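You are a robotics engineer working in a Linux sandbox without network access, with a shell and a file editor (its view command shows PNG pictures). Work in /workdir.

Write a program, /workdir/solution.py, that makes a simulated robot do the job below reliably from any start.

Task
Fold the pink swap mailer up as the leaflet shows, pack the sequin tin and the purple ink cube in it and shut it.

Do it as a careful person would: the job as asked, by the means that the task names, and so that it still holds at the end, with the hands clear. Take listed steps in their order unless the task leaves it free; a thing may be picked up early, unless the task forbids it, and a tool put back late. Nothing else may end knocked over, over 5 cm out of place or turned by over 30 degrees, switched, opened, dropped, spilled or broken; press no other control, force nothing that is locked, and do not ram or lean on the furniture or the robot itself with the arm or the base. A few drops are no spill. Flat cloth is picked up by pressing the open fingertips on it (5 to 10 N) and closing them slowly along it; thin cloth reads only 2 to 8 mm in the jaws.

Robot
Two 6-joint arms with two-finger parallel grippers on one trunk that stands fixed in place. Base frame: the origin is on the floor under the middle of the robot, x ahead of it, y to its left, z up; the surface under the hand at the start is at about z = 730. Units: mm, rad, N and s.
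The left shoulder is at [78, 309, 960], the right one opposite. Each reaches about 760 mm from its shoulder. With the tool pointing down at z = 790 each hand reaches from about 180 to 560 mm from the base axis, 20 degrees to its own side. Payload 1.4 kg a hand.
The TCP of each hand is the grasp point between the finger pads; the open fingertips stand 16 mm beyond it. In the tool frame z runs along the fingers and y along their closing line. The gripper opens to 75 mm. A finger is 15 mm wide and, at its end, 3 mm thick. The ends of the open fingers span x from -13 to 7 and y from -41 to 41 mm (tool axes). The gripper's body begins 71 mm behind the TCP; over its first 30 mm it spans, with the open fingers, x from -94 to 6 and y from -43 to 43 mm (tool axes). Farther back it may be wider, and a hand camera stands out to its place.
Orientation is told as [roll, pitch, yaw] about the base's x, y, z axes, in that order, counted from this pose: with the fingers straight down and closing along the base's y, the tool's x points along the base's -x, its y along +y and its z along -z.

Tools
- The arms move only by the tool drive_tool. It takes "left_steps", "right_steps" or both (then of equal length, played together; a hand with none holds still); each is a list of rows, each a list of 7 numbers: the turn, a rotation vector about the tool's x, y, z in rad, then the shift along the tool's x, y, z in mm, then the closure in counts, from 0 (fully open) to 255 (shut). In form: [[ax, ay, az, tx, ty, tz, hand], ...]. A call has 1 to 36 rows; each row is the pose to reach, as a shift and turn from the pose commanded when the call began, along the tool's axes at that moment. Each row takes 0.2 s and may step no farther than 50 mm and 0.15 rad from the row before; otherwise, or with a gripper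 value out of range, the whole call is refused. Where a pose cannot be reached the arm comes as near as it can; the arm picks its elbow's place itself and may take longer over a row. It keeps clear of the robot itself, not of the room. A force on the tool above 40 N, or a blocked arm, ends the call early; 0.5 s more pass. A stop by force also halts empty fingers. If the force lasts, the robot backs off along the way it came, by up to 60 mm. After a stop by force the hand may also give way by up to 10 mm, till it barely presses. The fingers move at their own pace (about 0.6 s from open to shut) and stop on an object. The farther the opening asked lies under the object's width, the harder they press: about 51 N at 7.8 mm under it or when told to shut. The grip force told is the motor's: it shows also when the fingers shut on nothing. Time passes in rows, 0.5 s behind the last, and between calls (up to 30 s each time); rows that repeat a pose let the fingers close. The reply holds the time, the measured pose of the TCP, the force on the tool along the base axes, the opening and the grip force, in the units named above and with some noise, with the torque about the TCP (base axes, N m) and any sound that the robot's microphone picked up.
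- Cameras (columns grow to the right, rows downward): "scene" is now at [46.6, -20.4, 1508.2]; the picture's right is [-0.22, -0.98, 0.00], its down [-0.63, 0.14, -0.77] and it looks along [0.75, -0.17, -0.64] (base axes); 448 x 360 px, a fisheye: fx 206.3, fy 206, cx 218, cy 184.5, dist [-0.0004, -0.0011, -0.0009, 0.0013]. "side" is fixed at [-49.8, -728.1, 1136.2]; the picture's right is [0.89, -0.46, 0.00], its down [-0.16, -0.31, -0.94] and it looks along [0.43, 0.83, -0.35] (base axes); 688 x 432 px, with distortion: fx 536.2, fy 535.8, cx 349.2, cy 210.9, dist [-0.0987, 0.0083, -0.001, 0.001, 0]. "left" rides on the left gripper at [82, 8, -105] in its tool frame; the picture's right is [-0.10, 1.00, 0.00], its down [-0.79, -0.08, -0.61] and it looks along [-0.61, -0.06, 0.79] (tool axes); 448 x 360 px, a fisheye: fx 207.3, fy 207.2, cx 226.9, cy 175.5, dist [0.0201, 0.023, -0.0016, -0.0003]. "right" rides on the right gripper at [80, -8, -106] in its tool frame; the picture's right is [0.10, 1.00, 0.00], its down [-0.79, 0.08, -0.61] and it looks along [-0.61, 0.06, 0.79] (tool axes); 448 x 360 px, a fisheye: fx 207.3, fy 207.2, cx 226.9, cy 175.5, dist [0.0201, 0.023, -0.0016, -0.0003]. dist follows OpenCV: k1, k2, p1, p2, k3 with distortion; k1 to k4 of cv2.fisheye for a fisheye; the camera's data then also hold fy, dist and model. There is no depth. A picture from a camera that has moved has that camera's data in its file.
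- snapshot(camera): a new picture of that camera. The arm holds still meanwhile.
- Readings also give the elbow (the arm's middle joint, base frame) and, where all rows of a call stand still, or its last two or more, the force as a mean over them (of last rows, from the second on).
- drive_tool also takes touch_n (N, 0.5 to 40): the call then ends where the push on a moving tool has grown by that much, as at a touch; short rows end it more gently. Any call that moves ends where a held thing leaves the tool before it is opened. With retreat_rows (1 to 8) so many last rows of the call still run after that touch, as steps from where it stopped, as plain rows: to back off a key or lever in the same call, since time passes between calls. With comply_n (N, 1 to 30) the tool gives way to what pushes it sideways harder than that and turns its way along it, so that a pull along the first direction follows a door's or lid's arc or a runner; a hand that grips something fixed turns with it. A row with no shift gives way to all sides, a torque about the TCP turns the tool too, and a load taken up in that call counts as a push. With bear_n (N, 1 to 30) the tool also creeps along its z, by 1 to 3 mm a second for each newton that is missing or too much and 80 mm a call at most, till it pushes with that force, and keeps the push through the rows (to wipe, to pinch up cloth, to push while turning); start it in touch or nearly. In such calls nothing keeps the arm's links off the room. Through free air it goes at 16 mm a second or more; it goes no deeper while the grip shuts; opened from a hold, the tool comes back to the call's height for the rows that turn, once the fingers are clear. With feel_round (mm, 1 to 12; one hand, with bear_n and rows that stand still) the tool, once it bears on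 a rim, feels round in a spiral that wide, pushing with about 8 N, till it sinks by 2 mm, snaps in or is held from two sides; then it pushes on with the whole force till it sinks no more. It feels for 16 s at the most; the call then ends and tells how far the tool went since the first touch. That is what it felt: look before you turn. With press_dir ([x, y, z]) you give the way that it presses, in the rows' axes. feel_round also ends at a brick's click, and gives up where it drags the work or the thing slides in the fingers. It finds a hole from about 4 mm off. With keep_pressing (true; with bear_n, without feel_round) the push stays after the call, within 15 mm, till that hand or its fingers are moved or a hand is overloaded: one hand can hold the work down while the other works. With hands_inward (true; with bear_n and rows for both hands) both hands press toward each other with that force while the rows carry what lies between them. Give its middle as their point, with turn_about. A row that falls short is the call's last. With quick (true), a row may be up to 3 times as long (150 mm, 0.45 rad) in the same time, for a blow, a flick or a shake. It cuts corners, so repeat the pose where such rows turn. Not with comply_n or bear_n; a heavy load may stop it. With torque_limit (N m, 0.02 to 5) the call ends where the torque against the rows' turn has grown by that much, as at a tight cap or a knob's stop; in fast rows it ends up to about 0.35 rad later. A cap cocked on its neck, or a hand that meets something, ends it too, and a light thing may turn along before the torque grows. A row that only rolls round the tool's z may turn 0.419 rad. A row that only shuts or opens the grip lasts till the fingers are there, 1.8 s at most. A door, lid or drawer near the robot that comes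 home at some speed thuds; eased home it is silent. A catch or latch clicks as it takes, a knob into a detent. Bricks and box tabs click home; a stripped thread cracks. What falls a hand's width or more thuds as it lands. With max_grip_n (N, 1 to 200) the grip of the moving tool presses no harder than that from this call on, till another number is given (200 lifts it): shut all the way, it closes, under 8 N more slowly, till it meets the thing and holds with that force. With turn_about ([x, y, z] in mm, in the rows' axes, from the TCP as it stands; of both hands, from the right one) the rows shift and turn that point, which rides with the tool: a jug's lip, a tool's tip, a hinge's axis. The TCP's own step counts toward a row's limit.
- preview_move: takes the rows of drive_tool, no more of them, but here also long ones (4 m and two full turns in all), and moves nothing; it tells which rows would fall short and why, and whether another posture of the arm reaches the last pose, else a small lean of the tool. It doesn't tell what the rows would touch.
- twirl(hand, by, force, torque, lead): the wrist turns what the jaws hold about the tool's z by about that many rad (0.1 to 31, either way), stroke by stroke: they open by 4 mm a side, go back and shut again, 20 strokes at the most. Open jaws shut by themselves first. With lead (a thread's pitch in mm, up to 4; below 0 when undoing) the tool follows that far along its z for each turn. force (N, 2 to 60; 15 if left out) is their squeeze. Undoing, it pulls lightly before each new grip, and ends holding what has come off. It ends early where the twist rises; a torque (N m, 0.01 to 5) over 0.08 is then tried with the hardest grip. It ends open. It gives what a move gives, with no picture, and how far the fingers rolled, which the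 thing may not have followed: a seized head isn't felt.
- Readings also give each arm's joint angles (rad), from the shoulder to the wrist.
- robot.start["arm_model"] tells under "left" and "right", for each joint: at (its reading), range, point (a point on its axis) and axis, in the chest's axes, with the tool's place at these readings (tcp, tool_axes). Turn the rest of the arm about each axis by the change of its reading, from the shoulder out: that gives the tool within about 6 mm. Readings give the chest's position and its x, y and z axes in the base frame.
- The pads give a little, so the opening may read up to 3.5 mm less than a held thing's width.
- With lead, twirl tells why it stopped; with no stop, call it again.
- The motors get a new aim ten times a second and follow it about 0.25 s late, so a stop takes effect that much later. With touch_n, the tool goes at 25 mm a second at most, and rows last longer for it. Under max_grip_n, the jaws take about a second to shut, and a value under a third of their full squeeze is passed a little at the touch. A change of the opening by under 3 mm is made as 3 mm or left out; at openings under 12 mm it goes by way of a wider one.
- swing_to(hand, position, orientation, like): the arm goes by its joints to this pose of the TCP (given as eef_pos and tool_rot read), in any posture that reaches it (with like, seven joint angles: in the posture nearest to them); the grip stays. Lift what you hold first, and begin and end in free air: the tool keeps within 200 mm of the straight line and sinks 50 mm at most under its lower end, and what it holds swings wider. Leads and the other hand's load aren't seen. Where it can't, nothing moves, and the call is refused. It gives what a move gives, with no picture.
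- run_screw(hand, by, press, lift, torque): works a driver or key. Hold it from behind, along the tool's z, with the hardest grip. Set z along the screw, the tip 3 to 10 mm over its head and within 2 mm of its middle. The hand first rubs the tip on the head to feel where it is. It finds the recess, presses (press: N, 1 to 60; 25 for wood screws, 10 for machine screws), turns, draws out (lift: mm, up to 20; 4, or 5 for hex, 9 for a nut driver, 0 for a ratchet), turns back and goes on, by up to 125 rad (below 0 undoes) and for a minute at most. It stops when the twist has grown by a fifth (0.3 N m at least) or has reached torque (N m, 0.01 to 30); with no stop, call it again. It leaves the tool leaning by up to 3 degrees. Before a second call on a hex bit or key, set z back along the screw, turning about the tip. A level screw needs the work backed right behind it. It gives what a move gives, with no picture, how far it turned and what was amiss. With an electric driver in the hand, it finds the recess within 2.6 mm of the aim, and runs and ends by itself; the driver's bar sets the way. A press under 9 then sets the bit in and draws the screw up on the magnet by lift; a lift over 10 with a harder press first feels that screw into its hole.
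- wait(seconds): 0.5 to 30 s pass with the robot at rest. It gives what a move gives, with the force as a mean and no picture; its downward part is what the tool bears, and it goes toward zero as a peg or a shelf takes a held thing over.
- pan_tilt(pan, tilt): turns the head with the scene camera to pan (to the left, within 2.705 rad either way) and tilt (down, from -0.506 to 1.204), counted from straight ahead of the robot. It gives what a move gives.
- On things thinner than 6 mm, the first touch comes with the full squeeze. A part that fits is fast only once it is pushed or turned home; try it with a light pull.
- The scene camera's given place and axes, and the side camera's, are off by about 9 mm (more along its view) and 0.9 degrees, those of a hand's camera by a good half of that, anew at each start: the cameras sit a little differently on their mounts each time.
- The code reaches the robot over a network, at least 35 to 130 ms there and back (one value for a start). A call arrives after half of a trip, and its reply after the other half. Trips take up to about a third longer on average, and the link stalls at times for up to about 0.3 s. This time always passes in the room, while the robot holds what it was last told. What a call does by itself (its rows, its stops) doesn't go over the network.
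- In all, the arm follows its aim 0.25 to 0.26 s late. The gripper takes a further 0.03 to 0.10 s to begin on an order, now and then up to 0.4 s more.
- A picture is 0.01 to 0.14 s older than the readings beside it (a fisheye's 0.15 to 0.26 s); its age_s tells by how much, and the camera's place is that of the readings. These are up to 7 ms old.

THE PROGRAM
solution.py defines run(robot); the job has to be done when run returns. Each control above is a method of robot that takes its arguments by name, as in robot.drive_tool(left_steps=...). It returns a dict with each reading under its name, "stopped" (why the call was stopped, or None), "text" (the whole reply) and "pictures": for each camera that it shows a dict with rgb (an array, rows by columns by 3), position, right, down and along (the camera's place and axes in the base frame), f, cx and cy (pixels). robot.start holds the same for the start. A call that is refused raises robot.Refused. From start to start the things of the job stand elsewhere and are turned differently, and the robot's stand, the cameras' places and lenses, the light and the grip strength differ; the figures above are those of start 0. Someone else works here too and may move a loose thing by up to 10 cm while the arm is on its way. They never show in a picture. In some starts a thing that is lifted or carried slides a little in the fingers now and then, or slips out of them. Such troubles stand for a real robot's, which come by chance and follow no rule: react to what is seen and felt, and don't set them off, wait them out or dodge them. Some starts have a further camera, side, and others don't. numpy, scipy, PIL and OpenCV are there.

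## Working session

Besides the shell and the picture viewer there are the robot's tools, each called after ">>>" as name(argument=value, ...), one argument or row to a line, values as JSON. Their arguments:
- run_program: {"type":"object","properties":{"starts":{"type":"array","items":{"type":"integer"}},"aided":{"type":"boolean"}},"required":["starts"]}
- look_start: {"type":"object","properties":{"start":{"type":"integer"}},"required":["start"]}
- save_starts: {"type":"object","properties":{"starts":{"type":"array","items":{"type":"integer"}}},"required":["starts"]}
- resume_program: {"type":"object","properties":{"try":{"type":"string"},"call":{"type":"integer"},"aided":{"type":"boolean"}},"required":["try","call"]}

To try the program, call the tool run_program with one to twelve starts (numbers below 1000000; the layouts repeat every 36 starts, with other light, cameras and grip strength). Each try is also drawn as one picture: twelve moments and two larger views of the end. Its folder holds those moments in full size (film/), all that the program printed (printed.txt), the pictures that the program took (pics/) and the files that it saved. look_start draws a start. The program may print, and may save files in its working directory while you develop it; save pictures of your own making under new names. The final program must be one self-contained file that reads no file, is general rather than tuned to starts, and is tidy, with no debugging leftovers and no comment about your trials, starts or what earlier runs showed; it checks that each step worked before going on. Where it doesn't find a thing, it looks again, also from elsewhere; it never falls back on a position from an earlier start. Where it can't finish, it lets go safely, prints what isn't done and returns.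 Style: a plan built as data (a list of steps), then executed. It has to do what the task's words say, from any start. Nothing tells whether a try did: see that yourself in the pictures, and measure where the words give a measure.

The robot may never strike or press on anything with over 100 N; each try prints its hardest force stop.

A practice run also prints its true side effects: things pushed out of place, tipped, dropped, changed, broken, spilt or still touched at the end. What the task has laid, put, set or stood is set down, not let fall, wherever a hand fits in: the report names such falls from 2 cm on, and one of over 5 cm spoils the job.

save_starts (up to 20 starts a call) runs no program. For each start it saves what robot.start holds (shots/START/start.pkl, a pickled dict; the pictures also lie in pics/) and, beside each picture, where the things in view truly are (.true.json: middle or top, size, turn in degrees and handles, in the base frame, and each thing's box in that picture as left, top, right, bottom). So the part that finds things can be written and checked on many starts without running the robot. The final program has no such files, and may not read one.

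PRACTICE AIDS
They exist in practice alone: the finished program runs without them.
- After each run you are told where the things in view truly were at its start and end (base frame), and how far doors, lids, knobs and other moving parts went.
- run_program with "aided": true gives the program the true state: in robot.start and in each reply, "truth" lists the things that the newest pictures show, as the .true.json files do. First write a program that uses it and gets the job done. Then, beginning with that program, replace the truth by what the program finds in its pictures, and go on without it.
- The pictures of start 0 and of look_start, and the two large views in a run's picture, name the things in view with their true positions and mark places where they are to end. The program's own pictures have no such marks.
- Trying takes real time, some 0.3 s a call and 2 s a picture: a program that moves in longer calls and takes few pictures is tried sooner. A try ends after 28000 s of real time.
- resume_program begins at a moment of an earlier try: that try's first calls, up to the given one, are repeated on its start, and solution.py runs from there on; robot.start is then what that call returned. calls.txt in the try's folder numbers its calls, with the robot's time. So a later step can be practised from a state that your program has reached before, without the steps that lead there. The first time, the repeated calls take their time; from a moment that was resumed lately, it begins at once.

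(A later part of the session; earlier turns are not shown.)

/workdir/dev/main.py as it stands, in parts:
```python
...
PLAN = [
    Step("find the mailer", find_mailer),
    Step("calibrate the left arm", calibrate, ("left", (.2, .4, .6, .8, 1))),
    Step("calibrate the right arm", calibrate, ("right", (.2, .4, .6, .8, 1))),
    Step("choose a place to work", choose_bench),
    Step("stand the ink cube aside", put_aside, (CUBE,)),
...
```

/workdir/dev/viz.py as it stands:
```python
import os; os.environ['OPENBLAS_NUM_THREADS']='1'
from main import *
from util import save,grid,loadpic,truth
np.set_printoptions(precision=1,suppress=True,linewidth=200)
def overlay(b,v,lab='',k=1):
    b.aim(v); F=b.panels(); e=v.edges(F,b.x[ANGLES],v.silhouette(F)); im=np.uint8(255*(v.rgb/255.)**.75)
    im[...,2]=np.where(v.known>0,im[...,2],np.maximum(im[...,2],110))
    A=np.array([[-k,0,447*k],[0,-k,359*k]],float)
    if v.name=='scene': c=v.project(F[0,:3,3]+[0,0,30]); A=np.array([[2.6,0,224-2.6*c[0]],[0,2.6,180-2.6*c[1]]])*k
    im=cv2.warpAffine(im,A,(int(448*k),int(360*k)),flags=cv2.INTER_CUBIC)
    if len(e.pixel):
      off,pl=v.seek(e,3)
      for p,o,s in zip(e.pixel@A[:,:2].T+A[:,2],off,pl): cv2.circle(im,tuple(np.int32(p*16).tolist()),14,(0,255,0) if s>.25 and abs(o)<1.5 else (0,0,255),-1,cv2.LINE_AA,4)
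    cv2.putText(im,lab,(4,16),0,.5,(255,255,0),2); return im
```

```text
start 234: the program ran to its end; ended at 677 s after 448 calls; force stops 0; side effects: none; picture: runs/084_start234/film.png
truly, at the start (base frame, mm): pink swap mailer middle [376.0, 54.0, 731.0], turned -42.0 degrees; sequin tin middle [362.0, -210.0, 739.0], turned -15.0 degrees; pink swap mailer inside top [378.0, 57.0, 732.0], turned -42.0 degrees; purple ink cube middle [563.0, 340.0, 739.0], turned 92.0 degrees; pink swap mailer front wall middle [326.0, -2.0, 731.0], turned to 0.0 degrees (shut 90.0, open 0.0); teal pennant middle [332.0, 635.0, 738.0], turned -90.0 degrees; pink swap mailer right front ear middle [401.0, -68.0, 731.0], turned to -0.0 degrees (shut 90.0, open 0.0); purple pennant middle [402.0, 610.0, 738.0], turned -90.0 degrees; pink swap mailer right outer wall middle [454.0, -17.0, 731.0], turned to -0.0 degrees (shut 90.0, open 0.0); pink swap mailer right wall top middle [473.0, -34.0, 731.0], turned to -0.0 degrees (shut 90.0, open 0.0); pink swap mailer left front ear middle [252.0, 66.0, 731.0], turned to -0.0 degrees (shut 90.0, open 0.0); yellow pennant middle [402.0, 685.0, 738.0], turned -90.0 degrees; pink swap mailer right inner wall middle [492.0, -51.0, 731.0], turned to -0.0 degrees (shut 90.0, open 0.0); pink pennant middle [332.0, 735.0, 738.0], turned -90.0 degrees; letter r sticker middle [472.0, 635.0, 738.0], turned -90.0 degrees; beige release board middle [437.0, 682.0, 732.0], turned -90.0 degrees
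truly, at the end (base frame, mm): pink swap mailer middle [406.0, -8.0, 731.0], turned 2.0 degrees; sequin tin middle [313.0, -291.0, 739.0], turned 16.0 degrees; pink swap mailer inside top [406.0, -4.0, 732.0], turned 2.0 degrees; purple ink cube middle [563.0, 340.0, 739.0], turned 92.0 degrees; pink swap mailer tuck flap middle [399.0, 212.0, 731.0], turned to 0.5 degrees (shut 90.0, open 0.0); purple pennant middle [402.0, 610.0, 738.0], turned -90.0 degrees; pink swap mailer left lid wing middle [311.0, 140.0, 731.0], turned to 0.1 degrees (shut 90.0, open 0.0); pink swap mailer lid middle [401.0, 141.0, 731.0], turned to -0.0 degrees (shut 90.0, open 0.0); letter r sticker middle [472.0, 635.0, 738.0], turned -90.0 degrees; beige release board middle [437.0, 682.0, 732.0], turned -90.0 degrees; letter t sticker middle [542.0, 610.0, 738.0], turned -90.0 degrees; pink swap mailer right lid wing middle [491.0, 146.0, 731.0], turned to 0.0 degrees (shut 90.0, open 0.0); pink swap mailer left front ear middle [308.0, -84.0, 731.0], turned to 0.0 degrees (shut 90.0, open 0.0); pink swap mailer left back ear middle [304.0, 62.0, 731.0], turned to 0.1 degrees (shut 90.0, open 0.0); pink swap mailer front wall middle [408.0, -82.0, 731.0], turned to 0.0 degrees (shut 90.0, open 0.0); pink swap mailer back wall middle [404.0, 67.0, 731.0], turned to 0.0 degrees (shut 90.0, open 0.0)
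truly, parts that move: pink swap mailer front wall turns from 90 (shut) to 0 (open) degrees: 0 at the start, 0 to 0.1 on the way, 0 at the end; pink swap mailer right front ear turns from 90 (shut) to 0 (open) degrees: -0 at the start, -0 to -0 on the way, 0 at the end; pink swap mailer right outer wall turns from 90 (shut) to 0 (open) degrees: -0 at the start, -0 to -0 on the way, 0 at the end; pink swap mailer right wall top turns from 90 (shut) to 0 (open) degrees: -0 at the start, -0 to -0 on the way, -0 at the end; pink swap mailer left front ear turns from 90 (shut) to 0 (open) degrees: -0 at the start, -0 to -0 on the way, 0 at the end; pink swap mailer right inner wall turns from 90 (shut) to 0 (open) degrees: -0 at the start, -0 to -0 on the way, 0 at the end; pink swap mailer left outer wall turns from 90 (shut) to 0 (open) degrees: -0 at the start, -0 to -0 on the way, 0 at the end; pink swap mailer left lid wing turns from 90 (shut) to 0 (open) degrees: 0 at the start, 0 to 0.2 on the way, 0.1 at the end
crease the front wall: the finger has not got under the tuck
crease the front wall: the finger has not got under the tuck
crease the front wall: the finger has not got under the tuck
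crease the front wall: the finger has not got under the tuck
crease the front wall: the finger has not got under the tuck
Not done: crease the front wall; crease the back wall; raise the back wall; raise the front wall and turn it to the robot; fold the right back ear in; fold the right front ear in; fold the left back ear in; fold the left front ear in; roll the left side wall over and lock it; roll the right side wall over and lock it; fold the right wing; fold the left wing; fold the tuck flap; make room in front of the mailer; pack the sequin tin; pack the ink cube; bend the lid forward; shut the lid

start 271: the program ran to its end; ended at 936 s after 509 calls; force stops 0; side effects: none; picture: runs/084_start271/film.png
truly, at the start (base frame, mm): pink swap mailer middle [464.0, 29.0, 731.0], turned -105.0 degrees; sequin tin middle [441.0, -297.0, 739.0], turned 81.0 degrees; pink swap mailer inside top [468.0, 28.0, 732.0], turned -105.0 degrees; purple ink cube middle [373.0, 219.0, 739.0], turned -129.0 degrees; pink swap mailer front wall middle [391.0, 47.0, 731.0], turned to 0.0 degrees (shut 90.0, open 0.0); pink swap mailer left front ear middle [418.0, 144.0, 731.0], turned to -0.0 degrees (shut 90.0, open 0.0); pink swap mailer right front ear middle [367.0, -50.0, 731.0], turned to -0.0 degrees (shut 90.0, open 0.0); pink swap mailer left outer wall middle [490.0, 130.0, 731.0], turned to -0.0 degrees (shut 90.0, open 0.0); pink swap mailer left wall top middle [497.0, 156.0, 731.0], turned to -0.0 degrees (shut 90.0, open 0.0); pink swap mailer left inner wall middle [503.0, 180.0, 731.0], turned to -0.0 degrees (shut 90.0, open 0.0); pink swap mailer right inner wall middle [424.0, -123.0, 731.0], turned to -0.0 degrees (shut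 90.0, open 0.0); pink swap mailer right wall top middle [431.0, -99.0, 731.0], turned to -0.0 degrees (shut 90.0, open 0.0); pink swap mailer right outer wall middle [437.0, -73.0, 731.0], turned to -0.0 degrees (shut 90.0, open 0.0); pink swap mailer left back ear middle [560.0, 107.0, 731.0], turned to 0.0 degrees (shut 90.0, open 0.0); pink swap mailer back wall middle [536.0, 10.0, 731.0], turned to -0.0 degrees (shut 90.0, open 0.0); pink swap mailer right back ear middle [509.0, -87.0, 731.0], turned to 0.0 degrees (shut 90.0, open 0.0)
truly, at the end (base frame, mm): pink swap mailer middle [420.0, 5.0, 731.0], turned -94.0 degrees; sequin tin middle [413.0, -21.0, 741.0], turned 85.0 degrees; pink swap mailer inside top [424.0, 4.0, 732.0], turned -94.0 degrees; purple ink cube middle [416.0, 29.0, 741.0], turned -93.0 degrees; teal pennant middle [382.0, 535.0, 738.0], turned -90.0 degrees; purple pennant middle [452.0, 510.0, 738.0], turned -90.0 degrees; yellow pennant middle [452.0, 585.0, 738.0], turned -90.0 degrees; pink pennant middle [382.0, 635.0, 738.0], turned -90.0 degrees; letter r sticker middle [522.0, 535.0, 738.0], turned -90.0 degrees; beige release board middle [487.0, 582.0, 732.0], turned -90.0 degrees; letter t sticker middle [592.0, 510.0, 738.0], turned -90.0 degrees; pink swap mailer left wall top middle [425.0, 83.0, 779.0], turned to 88.9 degrees (shut 90.0, open 0.0); pink swap mailer left front ear middle [395.0, 85.0, 754.0], turned to 89.4 degrees (shut 90.0, open 0.0); letter c sticker middle [522.0, 635.0, 738.0], turned -90.0 degrees; pink swap mailer right wall top middle [415.0, -74.0, 779.0], turned to 88.3 degrees (shut 90.0, open 0.0); pink swap mailer left outer wall middle [425.0, 86.0, 755.0], turned to 89.4 degrees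 (shut 90.0, open 0.0)
truly, parts that move: pink swap mailer front wall turns from 90 (shut) to 0 (open) degrees: 0 at the start, 0 to 91.3 on the way, 89 at the end; pink swap mailer left front ear turns from 90 (shut) to 0 (open) degrees: -0 at the start, -0 to 156.1 on the way, 89.4 at the end; pink swap mailer right front ear turns from 90 (shut) to 0 (open) degrees: -0 at the start, -0.4 to 155.4 on the way, 89.4 at the end; pink swap mailer left outer wall turns from 90 (shut) to 0 (open) degrees: -0 at the start, -0 to 90.5 on the way, 89.4 at the end; pink swap mailer left wall top turns from 90 (shut) to 0 (open) degrees: -0 at the start, -0.7 to 103.1 on the way, 88.9 at the end; pink swap mailer left inner wall turns from 90 (shut) to 0 (open) degrees: -0 at the start, -0.6 to 105.9 on the way, 90.2 at the end; pink swap mailer right inner wall turns from 90 (shut) to 0 (open) degrees: -0 at the start, -0 to 106.6 on the way, 90.8 at the end; pink swap mailer right wall top turns from 90 (shut) to 0 (open) degrees: -0 at the start, -0 to 103.1 on the way, 88.3 at the end
The mailer is folded, packed and shut.

start 309: the program ran to its end; ended at 979 s after 513 calls; force stops 0; side effects: none; picture: runs/084_start309/film.png
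truly, at the start (base frame, mm): pink swap mailer middle [360.0, -2.0, 731.0], turned -112.0 degrees; sequin tin middle [254.0, -206.0, 739.0], turned 147.0 degrees; pink swap mailer inside top [363.0, -3.0, 732.0], turned -112.0 degrees; purple ink cube middle [271.0, 240.0, 739.0], turned -63.0 degrees; pink swap mailer left front ear middle [329.0, 119.0, 731.0], turned to -0.0 degrees (shut 90.0, open 0.0); pink swap mailer left inner wall middle [419.0, 144.0, 731.0], turned to -0.0 degrees (shut 90.0, open 0.0); pink swap mailer left wall top middle [409.0, 120.0, 731.0], turned to -0.0 degrees (shut 90.0, open 0.0); pink swap mailer left outer wall middle [399.0, 96.0, 731.0], turned to -0.0 degrees (shut 90.0, open 0.0); pink swap mailer right wall top middle [310.0, -123.0, 731.0], turned to -0.0 degrees (shut 90.0, open 0.0); pink swap mailer right inner wall middle [301.0, -147.0, 731.0], turned to -0.0 degrees (shut 90.0, open 0.0); pink swap mailer right outer wall middle [320.0, -99.0, 731.0], turned to -0.0 degrees (shut 90.0, open 0.0); pink swap mailer left back ear middle [465.0, 64.0, 731.0], turned to 0.0 degrees (shut 90.0, open 0.0); pink swap mailer right back ear middle [390.0, -122.0, 731.0], turned to 0.0 degrees (shut 90.0, open 0.0); pink swap mailer right front ear middle [254.0, -67.0, 731.0], turned to -0.0 degrees (shut 90.0, open 0.0); pink swap mailer front wall middle [290.0, 26.0, 731.0], turned to 0.0 degrees (shut 90.0, open 0.0); pink swap mailer right lid wing middle [466.0, -142.0, 731.0], turned to 0.0 degrees (shut 90.0, open 0.0)
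truly, at the end (base frame, mm): pink swap mailer middle [426.0, 1.0, 731.0], turned -97.0 degrees; sequin tin middle [415.0, -23.0, 741.0], turned 58.0 degrees; pink swap mailer inside top [430.0, 0.0, 732.0], turned -97.0 degrees; purple ink cube middle [423.0, 27.0, 741.0], turned -7.0 degrees; purple pennant middle [352.0, 510.0, 738.0], turned -90.0 degrees; teal pennant middle [282.0, 535.0, 738.0], turned -90.0 degrees; letter r sticker middle [422.0, 535.0, 738.0], turned -90.0 degrees; yellow pennant middle [352.0, 585.0, 738.0], turned -90.0 degrees; beige release board middle [387.0, 582.0, 732.0], turned -90.0 degrees; letter t sticker middle [492.0, 510.0, 738.0], turned -90.0 degrees; pink pennant middle [282.0, 635.0, 738.0], turned -90.0 degrees; letter u sticker middle [492.0, 585.0, 738.0], turned -90.0 degrees; letter c sticker middle [422.0, 635.0, 738.0], turned -90.0 degrees; pink swap mailer left front ear middle [406.0, 82.0, 754.0], turned to 89.4 degrees (shut 90.0, open 0.0); pink swap mailer left wall top middle [436.0, 79.0, 779.0], turned to 88.3 degrees (shut 90.0, open 0.0); pink swap mailer right wall top middle [417.0, -77.0, 779.0], turned to 87.7 degrees (shut 90.0, open 0.0)
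truly, parts that move: pink swap mailer left front ear turns from 90 (shut) to 0 (open) degrees: -0 at the start, -0 to 153.2 on the way, 89.4 at the end; pink swap mailer left inner wall turns from 90 (shut) to 0 (open) degrees: -0 at the start, -0 to 108.3 on the way, 90.8 at the end; pink swap mailer left wall top turns from 90 (shut) to 0 (open) degrees: -0 at the start, -0 to 102.8 on the way, 88.3 at the end; pink swap mailer left outer wall turns from 90 (shut) to 0 (open) degrees: -0 at the start, -0 to 90.5 on the way, 89.4 at the end; pink swap mailer right wall top turns from 90 (shut) to 0 (open) degrees: -0 at the start, -0 to 101.9 on the way, 87.7 at the end; pink swap mailer right inner wall turns from 90 (shut) to 0 (open) degrees: -0 at the start, -0 to 107.7 on the way, 91.4 at the end; pink swap mailer right outer wall turns from 90 (shut) to 0 (open) degrees: -0 at the start, -0 to 89.9 on the way, 89.4 at the end; pink swap mailer left back ear turns from 90 (shut) to 0 (open) degrees: 0 at the start, -58.8 to 147.4 on the way, 89.4 at the end
The mailer is folded, packed and shut.

start 346: the program ran to its end; ended at 926 s after 498 calls; force stops 0; side effects: none; picture: runs/084_start346/film.png
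truly, at the start (base frame, mm): pink swap mailer middle [404.0, 33.0, 731.0], turned 125.0 degrees; sequin tin middle [404.0, -267.0, 739.0], turned -118.0 degrees; pink swap mailer inside top [401.0, 30.0, 732.0], turned 125.0 degrees; purple ink cube middle [458.0, 327.0, 739.0], turned -39.0 degrees; pink swap mailer left lid wing middle [333.0, -128.0, 731.0], turned to 0.0 degrees (shut 90.0, open 0.0); pink swap mailer lid middle [283.0, -53.0, 731.0], turned to -0.0 degrees (shut 90.0, open 0.0); pink swap mailer left back ear middle [402.0, -92.0, 731.0], turned to 0.0 degrees (shut 90.0, open 0.0); pink swap mailer tuck flap middle [225.0, -94.0, 731.0], turned to -0.0 degrees (shut 90.0, open 0.0); pink swap mailer back wall middle [343.0, -11.0, 731.0], turned to -0.0 degrees (shut 90.0, open 0.0); pink swap mailer right lid wing middle [229.0, 19.0, 731.0], turned to 0.0 degrees (shut 90.0, open 0.0); pink swap mailer left outer wall middle [465.0, -53.0, 731.0], turned to -0.0 degrees (shut 90.0, open 0.0); pink swap mailer left wall top middle [480.0, -74.0, 731.0], turned to -0.0 degrees (shut 90.0, open 0.0); pink swap mailer left inner wall middle [495.0, -95.0, 731.0], turned to -0.0 degrees (shut 90.0, open 0.0); pink swap mailer right back ear middle [286.0, 72.0, 731.0], turned to 0.0 degrees (shut 90.0, open 0.0); pink swap mailer left front ear middle [522.0, -7.0, 731.0], turned to -0.0 degrees (shut 90.0, open 0.0); pink swap mailer right outer wall middle [343.0, 118.0, 731.0], turned to -0.0 degrees (shut 90.0, open 0.0)
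truly, at the end (base frame, mm): pink swap mailer middle [425.0, 6.0, 731.0], turned -96.0 degrees; sequin tin middle [416.0, -21.0, 741.0], turned -121.0 degrees; pink swap mailer inside top [429.0, 6.0, 732.0], turned -96.0 degrees; purple ink cube middle [427.0, 28.0, 741.0], turned -5.0 degrees; purple pennant middle [352.0, 610.0, 738.0], turned -90.0 degrees; teal pennant middle [282.0, 635.0, 738.0], turned -90.0 degrees; letter r sticker middle [422.0, 635.0, 738.0], turned -90.0 degrees; letter t sticker middle [492.0, 610.0, 738.0], turned -90.0 degrees; yellow pennant middle [352.0, 685.0, 738.0], turned -90.0 degrees; beige release board middle [387.0, 682.0, 732.0], turned -90.0 degrees; pink swap mailer left wall top middle [432.0, 85.0, 779.0], turned to 88.4 degrees (shut 90.0, open 0.0); pink swap mailer left front ear middle [403.0, 87.0, 754.0], turned to 89.4 degrees (shut 90.0, open 0.0); pink swap mailer left outer wall middle [433.0, 87.0, 755.0], turned to 89.4 degrees (shut 90.0, open 0.0); pink swap mailer right wall top middle [417.0, -72.0, 779.0], turned to 88.1 degrees (shut 90.0, open 0.0); pink pennant middle [282.0, 735.0, 738.0], turned -90.0 degrees; pink swap mailer left inner wall middle [432.0, 82.0, 756.0], turned to 90.8 degrees (shut 90.0, open 0.0)
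truly, parts that move: pink swap mailer left lid wing turns from 90 (shut) to 0 (open) degrees: 0 at the start, 0 to 170.3 on the way, 99.6 at the end; pink swap mailer lid turns from 90 (shut) to 0 (open) degrees: -0 at the start, -39.4 to 90.9 on the way, 90.9 at the end; pink swap mailer left back ear turns from 90 (shut) to 0 (open) degrees: 0 at the start, -58.3 to 146.5 on the way, 89.4 at the end; pink swap mailer tuck flap turns from 90 (shut) to 0 (open) degrees: -0 at the start, -9.3 to 123.9 on the way, 88.6 at the end; pink swap mailer back wall turns from 90 (shut) to 0 (open) degrees: -0 at the start, -0.1 to 157 on the way, 91.5 at the end; pink swap mailer right lid wing turns from 90 (shut) to 0 (open) degrees: 0 at the start, 0 to 165.6 on the way, 96.8 at the end; pink swap mailer left outer wall turns from 90 (shut) to 0 (open) degrees: -0 at the start, -0 to 90.3 on the way, 89.4 at the end; pink swap mailer left wall top turns from 90 (shut) to 0 (open) degrees: -0 at the start, -0.2 to 102.3 on the way, 88.4 at the end
The mailer is folded, packed and shut.

start 383: the program ran to its end; ended at 951 s after 492 calls; force stops 0; side effects: none; picture: runs/084_start383/film.png
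truly, at the start (base frame, mm): pink swap mailer middle [477.0, -35.0, 731.0], turned -21.0 degrees; sequin tin middle [533.0, -250.0, 739.0], turned 145.0 degrees; pink swap mailer inside top [479.0, -32.0, 732.0], turned -21.0 degrees; purple ink cube middle [419.0, 236.0, 739.0], turned 174.0 degrees; pink swap mailer left inner wall middle [331.0, 21.0, 731.0], turned to -0.0 degrees (shut 90.0, open 0.0); pink swap mailer left back ear middle [410.0, 69.0, 731.0], turned to 0.0 degrees (shut 90.0, open 0.0); pink swap mailer left wall top middle [355.0, 12.0, 731.0], turned to -0.0 degrees (shut 90.0, open 0.0); pink swap mailer left outer wall middle [379.0, 2.0, 731.0], turned to -0.0 degrees (shut 90.0, open 0.0); pink swap mailer left lid wing middle [448.0, 138.0, 731.0], turned to 0.0 degrees (shut 90.0, open 0.0); pink swap mailer left front ear middle [357.0, -68.0, 731.0], turned to -0.0 degrees (shut 90.0, open 0.0); pink swap mailer back wall middle [504.0, 35.0, 731.0], turned to -0.0 degrees (shut 90.0, open 0.0); pink swap mailer lid middle [531.0, 103.0, 731.0], turned to -0.0 degrees (shut 90.0, open 0.0); pink swap mailer front wall middle [450.0, -105.0, 731.0], turned to 0.0 degrees (shut 90.0, open 0.0); pink swap mailer tuck flap middle [557.0, 169.0, 731.0], turned to -0.0 degrees (shut 90.0, open 0.0); pink swap mailer right back ear middle [597.0, -3.0, 731.0], turned to 0.0 degrees (shut 90.0, open 0.0); pink swap mailer right lid wing middle [616.0, 73.0, 731.0], turned to 0.0 degrees (shut 90.0, open 0.0)
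truly, at the end (base frame, mm): pink swap mailer middle [423.0, 4.0, 731.0], turned -92.0 degrees; sequin tin middle [414.0, -23.0, 741.0], turned 131.0 degrees; pink swap mailer inside top [427.0, 4.0, 732.0], turned -92.0 degrees; purple ink cube middle [421.0, 27.0, 741.0], turned 177.0 degrees; teal pennant middle [382.0, 585.0, 738.0], turned -90.0 degrees; purple pennant middle [452.0, 560.0, 738.0], turned -90.0 degrees; yellow pennant middle [452.0, 635.0, 738.0], turned -90.0 degrees; letter r sticker middle [522.0, 585.0, 738.0], turned -90.0 degrees; pink pennant middle [382.0, 685.0, 738.0], turned -90.0 degrees; beige release board middle [487.0, 632.0, 732.0], turned -90.0 degrees; pink swap mailer left wall top middle [426.0, 82.0, 779.0], turned to 89.2 degrees (shut 90.0, open 0.0); pink swap mailer left front ear middle [397.0, 83.0, 754.0], turned to 89.4 degrees (shut 90.0, open 0.0); pink swap mailer left outer wall middle [426.0, 85.0, 755.0], turned to 89.4 degrees (shut 90.0, open 0.0); letter t sticker middle [592.0, 560.0, 738.0], turned -90.0 degrees; pink swap mailer right wall top middle [421.0, -75.0, 779.0], turned to 89.0 degrees (shut 90.0, open 0.0); pink swap mailer left inner wall middle [426.0, 79.0, 756.0], turned to 89.9 degrees (shut 90.0, open 0.0)
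truly, parts that move: pink swap mailer left inner wall turns from 90 (shut) to 0 (open) degrees: -0 at the start, -0 to 104.2 on the way, 89.9 at the end; pink swap mailer left back ear turns from 90 (shut) to 0 (open) degrees: 0 at the start, -47.1 to 146.6 on the way, 89.4 at the end; pink swap mailer left wall top turns from 90 (shut) to 0 (open) degrees: -0 at the start, -0.2 to 102.5 on the way, 89.2 at the end; pink swap mailer left outer wall turns from 90 (shut) to 0 (open) degrees: -0 at the start, -0 to 90.4 on the way, 89.4 at the end; pink swap mailer left lid wing turns from 90 (shut) to 0 (open) degrees: 0 at the start, 0 to 164 on the way, 95.9 at the end; pink swap mailer left front ear turns from 90 (shut) to 0 (open) degrees: -0 at the start, -0 to 155.8 on the way, 89.4 at the end; pink swap mailer back wall turns from 90 (shut) to 0 (open) degrees: -0 at the start, -0.1 to 154.2 on the way, 91.4 at the end; pink swap mailer lid turns from 90 (shut) to 0 (open) degrees: -0 at the start, -36.2 to 91 on the way, 91 at the end
The mailer is folded, packed and shut.

start 420: the program ran to its end; ended at 971 s after 509 calls; force stops 0; side effects: none; picture: runs/084_start420/film.png
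truly, at the start (base frame, mm): pink swap mailer middle [556.0, -187.0, 731.0], turned 51.0 degrees; sequin tin middle [635.0, -370.0, 739.0], turned 170.0 degrees; pink swap mailer inside top [553.0, -185.0, 732.0], turned 51.0 degrees; purple ink cube middle [453.0, 155.0, 739.0], turned 139.0 degrees; pink swap mailer tuck flap middle [385.0, -50.0, 731.0], turned to -0.0 degrees (shut 90.0, open 0.0); pink swap mailer lid middle [440.0, -94.0, 731.0], turned to -0.0 degrees (shut 90.0, open 0.0); pink swap mailer left lid wing middle [382.0, -163.0, 731.0], turned to 0.0 degrees (shut 90.0, open 0.0); pink swap mailer right lid wing middle [495.0, -23.0, 731.0], turned to 0.0 degrees (shut 90.0, open 0.0); pink swap mailer back wall middle [498.0, -140.0, 731.0], turned to -0.0 degrees (shut 90.0, open 0.0); pink swap mailer left back ear middle [436.0, -220.0, 731.0], turned to 0.0 degrees (shut 90.0, open 0.0); pink swap mailer right back ear middle [562.0, -63.0, 731.0], turned to 0.0 degrees (shut 90.0, open 0.0); pink swap mailer left outer wall middle [491.0, -269.0, 731.0], turned to -0.0 degrees (shut 90.0, open 0.0); pink swap mailer left wall top middle [474.0, -290.0, 731.0], turned to -0.0 degrees (shut 90.0, open 0.0); pink swap mailer right outer wall middle [622.0, -106.0, 731.0], turned to -0.0 degrees (shut 90.0, open 0.0); pink swap mailer left inner wall middle [458.0, -310.0, 731.0], turned to -0.0 degrees (shut 90.0, open 0.0); pink swap mailer right wall top middle [639.0, -85.0, 731.0], turned to -0.0 degrees (shut 90.0, open 0.0)
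truly, at the end (base frame, mm): pink swap mailer middle [422.0, 2.0, 731.0], turned -94.0 degrees; sequin tin middle [412.0, -23.0, 741.0], turned -177.0 degrees; pink swap mailer inside top [426.0, 2.0, 732.0], turned -94.0 degrees; purple ink cube middle [418.0, 26.0, 741.0], turned 176.0 degrees; teal pennant middle [432.0, 435.0, 738.0], turned -90.0 degrees; pink pennant middle [432.0, 535.0, 738.0], turned -90.0 degrees; purple pennant middle [502.0, 410.0, 738.0], turned -90.0 degrees; yellow pennant middle [502.0, 485.0, 738.0], turned -90.0 degrees; beige release board middle [537.0, 482.0, 732.0], turned -90.0 degrees; letter r sticker middle [572.0, 435.0, 738.0], turned -90.0 degrees; letter c sticker middle [572.0, 535.0, 738.0], turned -90.0 degrees; pink swap mailer left wall top middle [427.0, 81.0, 779.0], turned to 88.6 degrees (shut 90.0, open 0.0); pink swap mailer left front ear middle [397.0, 82.0, 754.0], turned to 89.4 degrees (shut 90.0, open 0.0); pink swap mailer right wall top middle [417.0, -77.0, 779.0], turned to 87.9 degrees (shut 90.0, open 0.0); pink swap mailer right front ear middle [387.0, -75.0, 754.0], turned to 89.4 degrees (shut 90.0, open 0.0); pink swap mailer left outer wall middle [427.0, 83.0, 755.0], turned to 89.4 degrees (shut 90.0, open 0.0)
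truly, parts that move: pink swap mailer tuck flap turns from 90 (shut) to 0 (open) degrees: -0 at the start, -7.8 to 122.6 on the way, 88.6 at the end; pink swap mailer lid turns from 90 (shut) to 0 (open) degrees: -0 at the start, -38.1 to 90.9 on the way, 90.9 at the end; pink swap mailer left lid wing turns from 90 (shut) to 0 (open) degrees: 0 at the start, 0 to 163.4 on the way, 95.6 at the end; pink swap mailer right lid wing turns from 90 (shut) to 0 (open) degrees: 0 at the start, 0 to 166.5 on the way, 97.5 at the end; pink swap mailer back wall turns from 90 (shut) to 0 (open) degrees: -0 at the start, -0.1 to 157.1 on the way, 91.5 at the end; pink swap mailer left back ear turns from 90 (shut) to 0 (open) degrees: 0 at the start, -58.6 to 146.7 on the way, 89.4 at the end; pink swap mailer right back ear turns from 90 (shut) to 0 (open) degrees: 0 at the start, -58.6 to 144.7 on the way, 89.4 at the end; pink swap mailer left outer wall turns from 90 (shut) to 0 (open) degrees: -0 at the start, -0.1 to 90.5 on the way, 89.4 at the end
The mailer is folded, packed and shut.

start 457: the program ran to its end; ended at 949 s after 504 calls; force stops 0; side effects: none; picture: runs/084_start457/film.png
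truly, at the start (base frame, mm): pink swap mailer middle [363.0, 35.0, 731.0], turned -172.0 degrees; sequin tin middle [439.0, -299.0, 739.0], turned 161.0 degrees; pink swap mailer inside top [364.0, 31.0, 732.0], turned -172.0 degrees; purple ink cube middle [401.0, 377.0, 739.0], turned 115.0 degrees; pink swap mailer right lid wing middle [296.0, -128.0, 731.0], turned to 0.0 degrees (shut 90.0, open 0.0); pink swap mailer lid middle [385.0, -113.0, 731.0], turned to -0.0 degrees (shut 90.0, open 0.0); pink swap mailer right back ear middle [275.0, -52.0, 731.0], turned to 0.0 degrees (shut 90.0, open 0.0); pink swap mailer tuck flap middle [395.0, -183.0, 731.0], turned to -0.0 degrees (shut 90.0, open 0.0); pink swap mailer back wall middle [374.0, -40.0, 731.0], turned to -0.0 degrees (shut 90.0, open 0.0); pink swap mailer front wall middle [352.0, 109.0, 731.0], turned to 0.0 degrees (shut 90.0, open 0.0); pink swap mailer right outer wall middle [259.0, 19.0, 731.0], turned to -0.0 degrees (shut 90.0, open 0.0); pink swap mailer left lid wing middle [474.0, -102.0, 731.0], turned to 0.0 degrees (shut 90.0, open 0.0); pink swap mailer left front ear middle [452.0, 122.0, 731.0], turned to -0.0 degrees (shut 90.0, open 0.0); pink swap mailer right wall top middle [233.0, 16.0, 731.0], turned to -0.0 degrees (shut 90.0, open 0.0); pink swap mailer right front ear middle [253.0, 93.0, 731.0], turned to -0.0 degrees (shut 90.0, open 0.0); pink swap mailer right inner wall middle [208.0, 12.0, 731.0], turned to -0.0 degrees (shut 90.0, open 0.0)
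truly, at the end (base frame, mm): pink swap mailer middle [433.0, 6.0, 731.0], turned -95.0 degrees; sequin tin middle [421.0, -18.0, 741.0], turned 151.0 degrees; pink swap mailer inside top [437.0, 6.0, 732.0], turned -95.0 degrees; purple ink cube middle [427.0, 31.0, 741.0], turned 85.0 degrees; teal pennant middle [332.0, 535.0, 738.0], turned -90.0 degrees; purple pennant middle [402.0, 510.0, 738.0], turned -90.0 degrees; yellow pennant middle [402.0, 585.0, 738.0], turned -90.0 degrees; letter r sticker middle [472.0, 535.0, 738.0], turned -90.0 degrees; beige release board middle [437.0, 582.0, 732.0], turned -90.0 degrees; pink pennant middle [332.0, 635.0, 738.0], turned -90.0 degrees; letter t sticker middle [542.0, 510.0, 738.0], turned -90.0 degrees; letter c sticker middle [472.0, 635.0, 738.0], turned -90.0 degrees; letter u sticker middle [542.0, 585.0, 738.0], turned -90.0 degrees; pink swap mailer left wall top middle [440.0, 85.0, 779.0], turned to 89.1 degrees (shut 90.0, open 0.0); pink swap mailer left front ear middle [410.0, 87.0, 754.0], turned to 89.4 degrees (shut 90.0, open 0.0); pink swap mailer right wall top middle [426.0, -72.0, 779.0], turned to 88.9 degrees (shut 90.0, open 0.0)
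truly, parts that move: pink swap mailer right lid wing turns from 90 (shut) to 0 (open) degrees: 0 at the start, 0 to 164.2 on the way, 96 at the end; pink swap mailer lid turns from 90 (shut) to 0 (open) degrees: -0 at the start, -38.5 to 90.9 on the way, 90.9 at the end; pink swap mailer right back ear turns from 90 (shut) to 0 (open) degrees: 0 at the start, -58.2 to 147.8 on the way, 89.4 at the end; pink swap mailer tuck flap turns from 90 (shut) to 0 (open) degrees: -0 at the start, -8.9 to 122.6 on the way, 88.6 at the end; pink swap mailer back wall turns from 90 (shut) to 0 (open) degrees: -0 at the start, -0.1 to 157 on the way, 91.5 at the end; pink swap mailer front wall turns from 90 (shut) to 0 (open) degrees: 0 at the start, 0 to 90.9 on the way, 89 at the end; pink swap mailer right outer wall turns from 90 (shut) to 0 (open) degrees: -0 at the start, -0 to 90.5 on the way, 89.4 at the end; pink swap mailer left lid wing turns from 90 (shut) to 0 (open) degrees: 0 at the start, 0 to 166.3 on the way, 97.3 at the end
The mailer is folded, packed and shut.

start 494: the program ran to its end; ended at 955 s after 518 calls; force stops 0; side effects: none; picture: runs/084_start494/film.png
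truly, at the start (base frame, mm): pink swap mailer middle [462.0, -137.0, 731.0], turned -116.0 degrees; sequin tin middle [380.0, -430.0, 739.0], turned 127.0 degrees; pink swap mailer inside top [465.0, -139.0, 732.0], turned -116.0 degrees; purple ink cube middle [427.0, 117.0, 739.0], turned 5.0 degrees; purple pennant middle [402.0, 410.0, 738.0], turned -90.0 degrees; teal pennant middle [332.0, 435.0, 738.0], turned -90.0 degrees; yellow pennant middle [402.0, 485.0, 738.0], turned -90.0 degrees; beige release board middle [437.0, 482.0, 732.0], turned -90.0 degrees; letter r sticker middle [472.0, 435.0, 738.0], turned -90.0 degrees; pink pennant middle [332.0, 535.0, 738.0], turned -90.0 degrees; letter c sticker middle [472.0, 535.0, 738.0], turned -90.0 degrees; letter t sticker middle [542.0, 410.0, 738.0], turned -90.0 degrees; letter u sticker middle [542.0, 485.0, 738.0], turned -90.0 degrees; pink swap mailer right front ear middle [352.0, -195.0, 731.0], turned to -0.0 degrees (shut 90.0, open 0.0); pink swap mailer right inner wall middle [393.0, -279.0, 731.0], turned to -0.0 degrees (shut 90.0, open 0.0); pink swap mailer right wall top middle [404.0, -255.0, 731.0], turned to -0.0 degrees (shut 90.0, open 0.0)
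truly, at the end (base frame, mm): pink swap mailer middle [426.0, 8.0, 731.0], turned -95.0 degrees; sequin tin middle [417.0, -16.0, 741.0], turned 140.0 degrees; pink swap mailer inside top [430.0, 8.0, 732.0], turned -95.0 degrees; purple ink cube middle [423.0, 34.0, 741.0], turned -4.0 degrees; teal pennant middle [332.0, 435.0, 738.0], turned -90.0 degrees; purple pennant middle [402.0, 410.0, 738.0], turned -90.0 degrees; pink pennant middle [332.0, 535.0, 738.0], turned -90.0 degrees; yellow pennant middle [402.0, 485.0, 738.0], turned -90.0 degrees; beige release board middle [437.0, 482.0, 732.0], turned -90.0 degrees; letter r sticker middle [472.0, 435.0, 738.0], turned -90.0 degrees; letter c sticker middle [472.0, 535.0, 738.0], turned -90.0 degrees; letter t sticker middle [542.0, 410.0, 738.0], turned -90.0 degrees; letter u sticker middle [542.0, 485.0, 738.0], turned -90.0 degrees; pink swap mailer left front ear middle [403.0, 89.0, 754.0], turned to 89.4 degrees (shut 90.0, open 0.0); pink swap mailer left wall top middle [433.0, 87.0, 779.0], turned to 89.0 degrees (shut 90.0, open 0.0); pink swap mailer right wall top middle [419.0, -70.0, 779.0], turned to 88.6 degrees (shut 90.0, open 0.0)
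truly, parts that move: pink swap mailer right front ear turns from 90 (shut) to 0 (open) degrees: -0 at the start, -0.4 to 156 on the way, 89.4 at the end; pink swap mailer right inner wall turns from 90 (shut) to 0 (open) degrees: -0 at the start, -0 to 107 on the way, 90.5 at the end; pink swap mailer right wall top turns from 90 (shut) to 0 (open) degrees: -0 at the start, -0 to 103.3 on the way, 88.6 at the end; pink swap mailer right outer wall turns from 90 (shut) to 0 (open) degrees: -0 at the start, -0 to 90.5 on the way, 89.4 at the end; pink swap mailer right back ear turns from 90 (shut) to 0 (open) degrees: 0 at the start, -57 to 146.4 on the way, 89.4 at the end; pink swap mailer left front ear turns from 90 (shut) to 0 (open) degrees: -0 at the start, -0 to 154.9 on the way, 89.4 at the end; pink swap mailer front wall turns from 90 (shut) to 0 (open) degrees: 0 at the start, 0 to 90.9 on the way, 89.1 at the end; pink swap mailer left outer wall turns from 90 (shut) to 0 (open) degrees: -0 at the start, -0 to 90.5 on the way, 89.4 at the end
The mailer is folded, packed and shut.

start 532: the program ran to its end; ended at 174 s after 91 calls; force stops 0; side effects: none; picture: runs/084_start532/film.png
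truly, at the start (base frame, mm): pink swap mailer middle [439.0, 38.0, 731.0], turned 100.0 degrees; sequin tin middle [486.0, -278.0, 739.0], turned -21.0 degrees; pink swap mailer inside top [435.0, 38.0, 732.0], turned 100.0 degrees; purple ink cube middle [502.0, 332.0, 739.0], turned 163.0 degrees; pink swap mailer left lid wing middle [306.0, -76.0, 731.0], turned to 0.0 degrees (shut 90.0, open 0.0); pink swap mailer right back ear middle [349.0, 124.0, 731.0], turned to 0.0 degrees (shut 90.0, open 0.0); pink swap mailer left back ear middle [384.0, -73.0, 731.0], turned to 0.0 degrees (shut 90.0, open 0.0); pink swap mailer right wall top middle [416.0, 168.0, 731.0], turned to -0.0 degrees (shut 90.0, open 0.0); pink swap mailer right inner wall middle [412.0, 193.0, 731.0], turned to -0.0 degrees (shut 90.0, open 0.0); pink swap mailer right outer wall middle [421.0, 142.0, 731.0], turned to -0.0 degrees (shut 90.0, open 0.0); pink swap mailer right lid wing middle [275.0, 101.0, 731.0], turned to 0.0 degrees (shut 90.0, open 0.0); pink swap mailer lid middle [292.0, 13.0, 731.0], turned to -0.0 degrees (shut 90.0, open 0.0); pink swap mailer back wall middle [365.0, 25.0, 731.0], turned to -0.0 degrees (shut 90.0, open 0.0); pink swap mailer left outer wall middle [457.0, -65.0, 731.0], turned to -0.0 degrees (shut 90.0, open 0.0); pink swap mailer left wall top middle [461.0, -91.0, 731.0], turned to -0.0 degrees (shut 90.0, open 0.0); pink swap mailer right front ear middle [494.0, 150.0, 731.0], turned to -0.0 degrees (shut 90.0, open 0.0)
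truly, at the end (base frame, mm): pink swap mailer middle [439.0, 38.0, 731.0], turned 100.0 degrees; sequin tin middle [486.0, -278.0, 739.0], turned -21.0 degrees; pink swap mailer inside top [435.0, 38.0, 732.0], turned 100.0 degrees; purple ink cube middle [502.0, 332.0, 739.0], turned 163.0 degrees; purple pennant middle [352.0, 560.0, 738.0], turned -90.0 degrees; teal pennant middle [282.0, 585.0, 738.0], turned -90.0 degrees; letter r sticker middle [422.0, 585.0, 738.0], turned -90.0 degrees; yellow pennant middle [352.0, 635.0, 738.0], turned -90.0 degrees; beige release board middle [387.0, 632.0, 732.0], turned -90.0 degrees; letter t sticker middle [492.0, 560.0, 738.0], turned -90.0 degrees; pink swap mailer right inner wall middle [412.0, 193.0, 731.0], turned to -0.0 degrees (shut 90.0, open 0.0); pink swap mailer right wall top middle [416.0, 168.0, 731.0], turned to -0.0 degrees (shut 90.0, open 0.0); pink pennant middle [282.0, 685.0, 738.0], turned -90.0 degrees; pink swap mailer right back ear middle [349.0, 124.0, 731.0], turned to 0.0 degrees (shut 90.0, open 0.0); letter u sticker middle [492.0, 635.0, 738.0], turned -90.0 degrees; pink swap mailer right outer wall middle [421.0, 142.0, 731.0], turned to -0.0 degrees (shut 90.0, open 0.0)
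truly, parts that move: pink swap mailer left lid wing turns from 90 (shut) to 0 (open) degrees: 0 at the start, 0 to 0 on the way, 0 at the end; pink swap mailer right back ear turns from 90 (shut) to 0 (open) degrees: 0 at the start, 0 to 0 on the way, 0 at the end; pink swap mailer left back ear turns from 90 (shut) to 0 (open) degrees: 0 at the start, 0 to 0 on the way, 0 at the end; pink swap mailer right wall top turns from 90 (shut) to 0 (open) degrees: -0 at the start, -0 to -0 on the way, -0 at the end; pink swap mailer right inner wall turns from 90 (shut) to 0 (open) degrees: -0 at the start, -0 to -0 on the way, -0 at the end; pink swap mailer right outer wall turns from 90 (shut) to 0 (open) degrees: -0 at the start, -0 to -0 on the way, -0 at the end; pink swap mailer right lid wing turns from 90 (shut) to 0 (open) degrees: 0 at the start, 0 to 0 on the way, 0 at the end; pink swap mailer lid turns from 90 (shut) to 0 (open) degrees: -0 at the start, -0 to -0 on the way, -0 at the end
stand the sequin tin aside: there is no free place for the sequin tin
stand the sequin tin aside: there is no free place for the sequin tin
stand the sequin tin aside: there is no free place for the sequin tin
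Not done: stand the sequin tin aside; lay the blank out; calibrate the left arm at the bench; calibrate the right arm at the bench; crease the front wall; crease the back wall; raise the back wall; raise the front wall and turn it to the robot; fold the right back ear in; fold the right front ear in; fold the left back ear in; fold the left front ear in; roll the left side wall over and lock it; roll the right side wall over and lock it; fold the right wing; fold the left wing; fold the tuck flap; make room in front of the mailer; pack the sequin tin; pack the ink cube; bend the lid forward; shut the lid
```

```bash
cd /workdir; ls runs/084_start234 runs/084_start532 | head -20; ls runs/084_start234/pics | wc -l; sed -n '100,150p' runs/084_start234/calls.txt | awk '{printf "%s:%s ",$1,$4}'; echo; ls runs/084_start234/pics | grep png | sed -n '40,62p' | tr '\n' ' '; cat dev/dry.py | head -70
```

```text
runs/084_start234:
calls.txt
film
film.png
pics
printed.txt
solution.py

runs/084_start532:
calls.txt
film
film.png
pics
printed.txt
solution.py
316
100:drive_tool 101:wait 102:snapshot 103:drive_tool 104:wait 105:snapshot 106:drive_tool 107:wait 108:snapshot 109:snapshot 110:snapshot 111:drive_tool 112:drive_tool 113:drive_tool 114:wait 115:snapshot 116:drive_tool 117:drive_tool 118:drive_tool 119:wait 120:snapshot 121:snapshot 122:drive_tool 123:wait 124:snapshot 125:drive_tool 126:drive_tool 127:drive_tool 128:wait 129:snapshot 130:snapshot 131:drive_tool 132:wait 133:snapshot 134:drive_tool 135:drive_tool 136:drive_tool 137:wait 138:snapshot 139:snapshot 140:drive_tool 141:wait 142:snapshot 143:drive_tool 144:drive_tool 145:drive_tool 146:wait 147:snapshot 148:snapshot 149:drive_tool 150:wait 
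124_right.png 127_right.png 131_left.png 132_right.png 133_scene.png 139_left.png 144_left.png 145_right.png 149_left.png 154_left.png 155_right.png 159_left.png 164_left.png 165_right.png 169_left.png 174_left.png 175_right.png 178_left.png 184_left.png 185_right.png 188_left.png 194_left.png 195_right.png """kinematic dry run of the whole plan: perfect looks, no physics"""
import sys,traceback; sys.path.insert(0,'/workdir/dev')
from viz import *
import main,pickle
class Mock:
    class Refused(Exception): pass
    def __init__(s,st):
        s.start=dict(st); s.r={k:v for k,v in st.items() if k!='pictures'}; s.r['stopped']=None; s.n=0; s.rows=0
        s.T={h:pose(st[h+'_eef_pos'],Rotation.from_euler('xyz',st[h+'_tool_rot']).as_matrix()@leaning(0,0)) for h in HANDS}
    def drive_tool(s,**k):
        s.n+=1
        for h in HANDS:
            if h+'_steps' in k:
                r=np.vstack([np.zeros(7),k[h+'_steps']]); d=np.diff(r,axis=0); n=len(d)
                assert norm(d[:,3:6]).max()<50 and max(norm(rotvec(spin(a[:3]).T@spin(b[:3]))) for a,b in zip(r,r[1:]))<.15,'step too long'
                s.T[h]=s.T[h]@pose(r[-1,3:6],spin(r[-1,:3])); s.r[h+'_eef_pos']=s.T[h][:3,3]; s.r[h+'_tool_rot']=Rotation.from_matrix(s.T[h][:3,:3]@leaning(0,0).T).as_euler('xyz')
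                s.r[h+'_finger_gap']=max(75-r[-1,6]/3.4,33 if k.get('max_grip_n')==15 else 1)
        s.rows+=n
        return dict(s.r,heard='click')
    def wait(s,**k): return dict(s.r)
    pan_tilt=wait
REST=dict(front=18,back=34,lid=4)
STAT={}
def dry(st,skip=(),verbose=False,seed=0,preset=None):
    T=truth(st); robot=Mock(pickle.load(open(f'/workdir/shots/{st}/start.pkl','rb'))); job=Job(robot); b=job.belief; m=T['pink swap mailer']; pics=[0]
    rng=np.random.default_rng(st+100*seed)
    for h in HANDS:
        b.mount[h]=inv(job.arms.reading(h))@View(h,robot.start['pictures'][h]).told; b.x[ERRORS[h]]=rng.normal(size=56)*error_spread()*.75*(seed>0)
    b.x[PLACE]=*m['centre'][:2],m['yaw']; job.found=True
    for t,n in ((TIN,'sequin tin'),(CUBE,'purple ink cube')): job.things[t]=np.array([*T[n]['centre'][:2],T[n]['yaw']])
    def look(cameras=CAMERAS,shift=0,sweep=0,**u):
        pics[0]+=len(cameras)
        for c,(lo,hi) in u.items(): b.expect(**{c:90 if (c,hi)==('lid',92) else 5 if (c,hi)==('lid',30) else (lo+hi)/2})
        if u.get('lid')==(25,65): b.x[0]-=24; b.x[SLOT['lid']]=38
        return [type('V',(),dict(told=np.eye(4)))]
    job.look=look; job.view=lambda c:pics.__setitem__(0,pics[0]+1)
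    edge={27:360,32:340,24:320}.get(st,230); far={20:595,28:595,30:600}.get(st,edge+450)
    def survey(c):
        job.inland=distance_to(~((GROUND[...,0]>edge)&(GROUND[...,1]>{8:-340,20:-340}.get(st,-500))&(GROUND[...,1]<400))); job.headroom=distance_to((GROUND[...,0]>far)&(abs(GROUND[...,1])<170))
    job.survey=survey; main.camera_mount=lambda v,m,g:b.mount['left']; Thing.sightings=lambda t,v,c:iter([(.9,job.things[t])])
    worst={}; drive0=job.arms.drive
    def drive(rows,*a,**k):
        for h,line in rows.items():
            for i,r in enumerate(line):
                F=job.arms.command(h,r); q,room=joints_for(h,F[-1]); j=np.minimum(q-LIMITS[:,0],LIMITS[:,1]-q).argmin(); B=arm_balls(F)
                worst[h[0]]=min(worst.get(h[0],(9,0)),(round(float(room),2),int(j)))
                worst['ped']=min(worst.get('ped',999),int(gap_to_pedestal(B)))
                if 1: worst['arms']=min(worst.get('arms',999),int(gap_between(B,arm_balls(job.arms.command(other(h),rows[other(h)][i] if other(h) in rows else job.arms.rows[other(h)])))))
        drive0(rows,*a,**k)
    job.arms.drive=drive
    if preset: survey(0); preset(job)
    for k,step in enumerate(PLAN):
        worst.clear()
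        if k in skip: continue
        try: step.action(job,*step.arguments)
        except (Trouble,AssertionError) as e:
            print(st,'FAIL',k,step.name,e,worst,[f'{f.name}:{f.lineno}' for f in traceback.extract_tb(e.__traceback__)[1:3]]); return
        STAT.setdefault(step.name,[]).append(dict(worst))
        if verbose: print(k,step.name,worst,robot.n,pics)
if __name__=='__main__':
    a=sys.argv[1:]
    for s in eval(a[0]): dry(s,verbose='v' in a,seed=int(a[1]),skip=(1,2,7,8)*('q' in a))
    if 's' in a:
        for n,L in STAT.items(): print(n[:32],{k:sorted(w[k] for w in L if k in w)[:1+2*(len(k)>1)] for k in ('l','r','ped','arms') if any(k in w for w in L)})
```

```bash
cd /workdir && cp solution.py dev/sol_084.py && cat > solution.py <<'EOF'
import sys; sys.path.insert(0,'/workdir/dev')
import harness
harness.PLAN[9]=harness.PLAN[9]._replace(tries=1)
def run(robot): harness.run(robot,until=9)
EOF
python3 - <<'EOF'
import cv2,numpy as np
d='/workdir/runs/084_start234/pics/'
cv2.imwrite('/tmp/a.png',np.hstack([cv2.imread(d+f) for f in ('133_scene.png','139_left.png','144_left.png')]))
EOF
```

```text
(no output)
```

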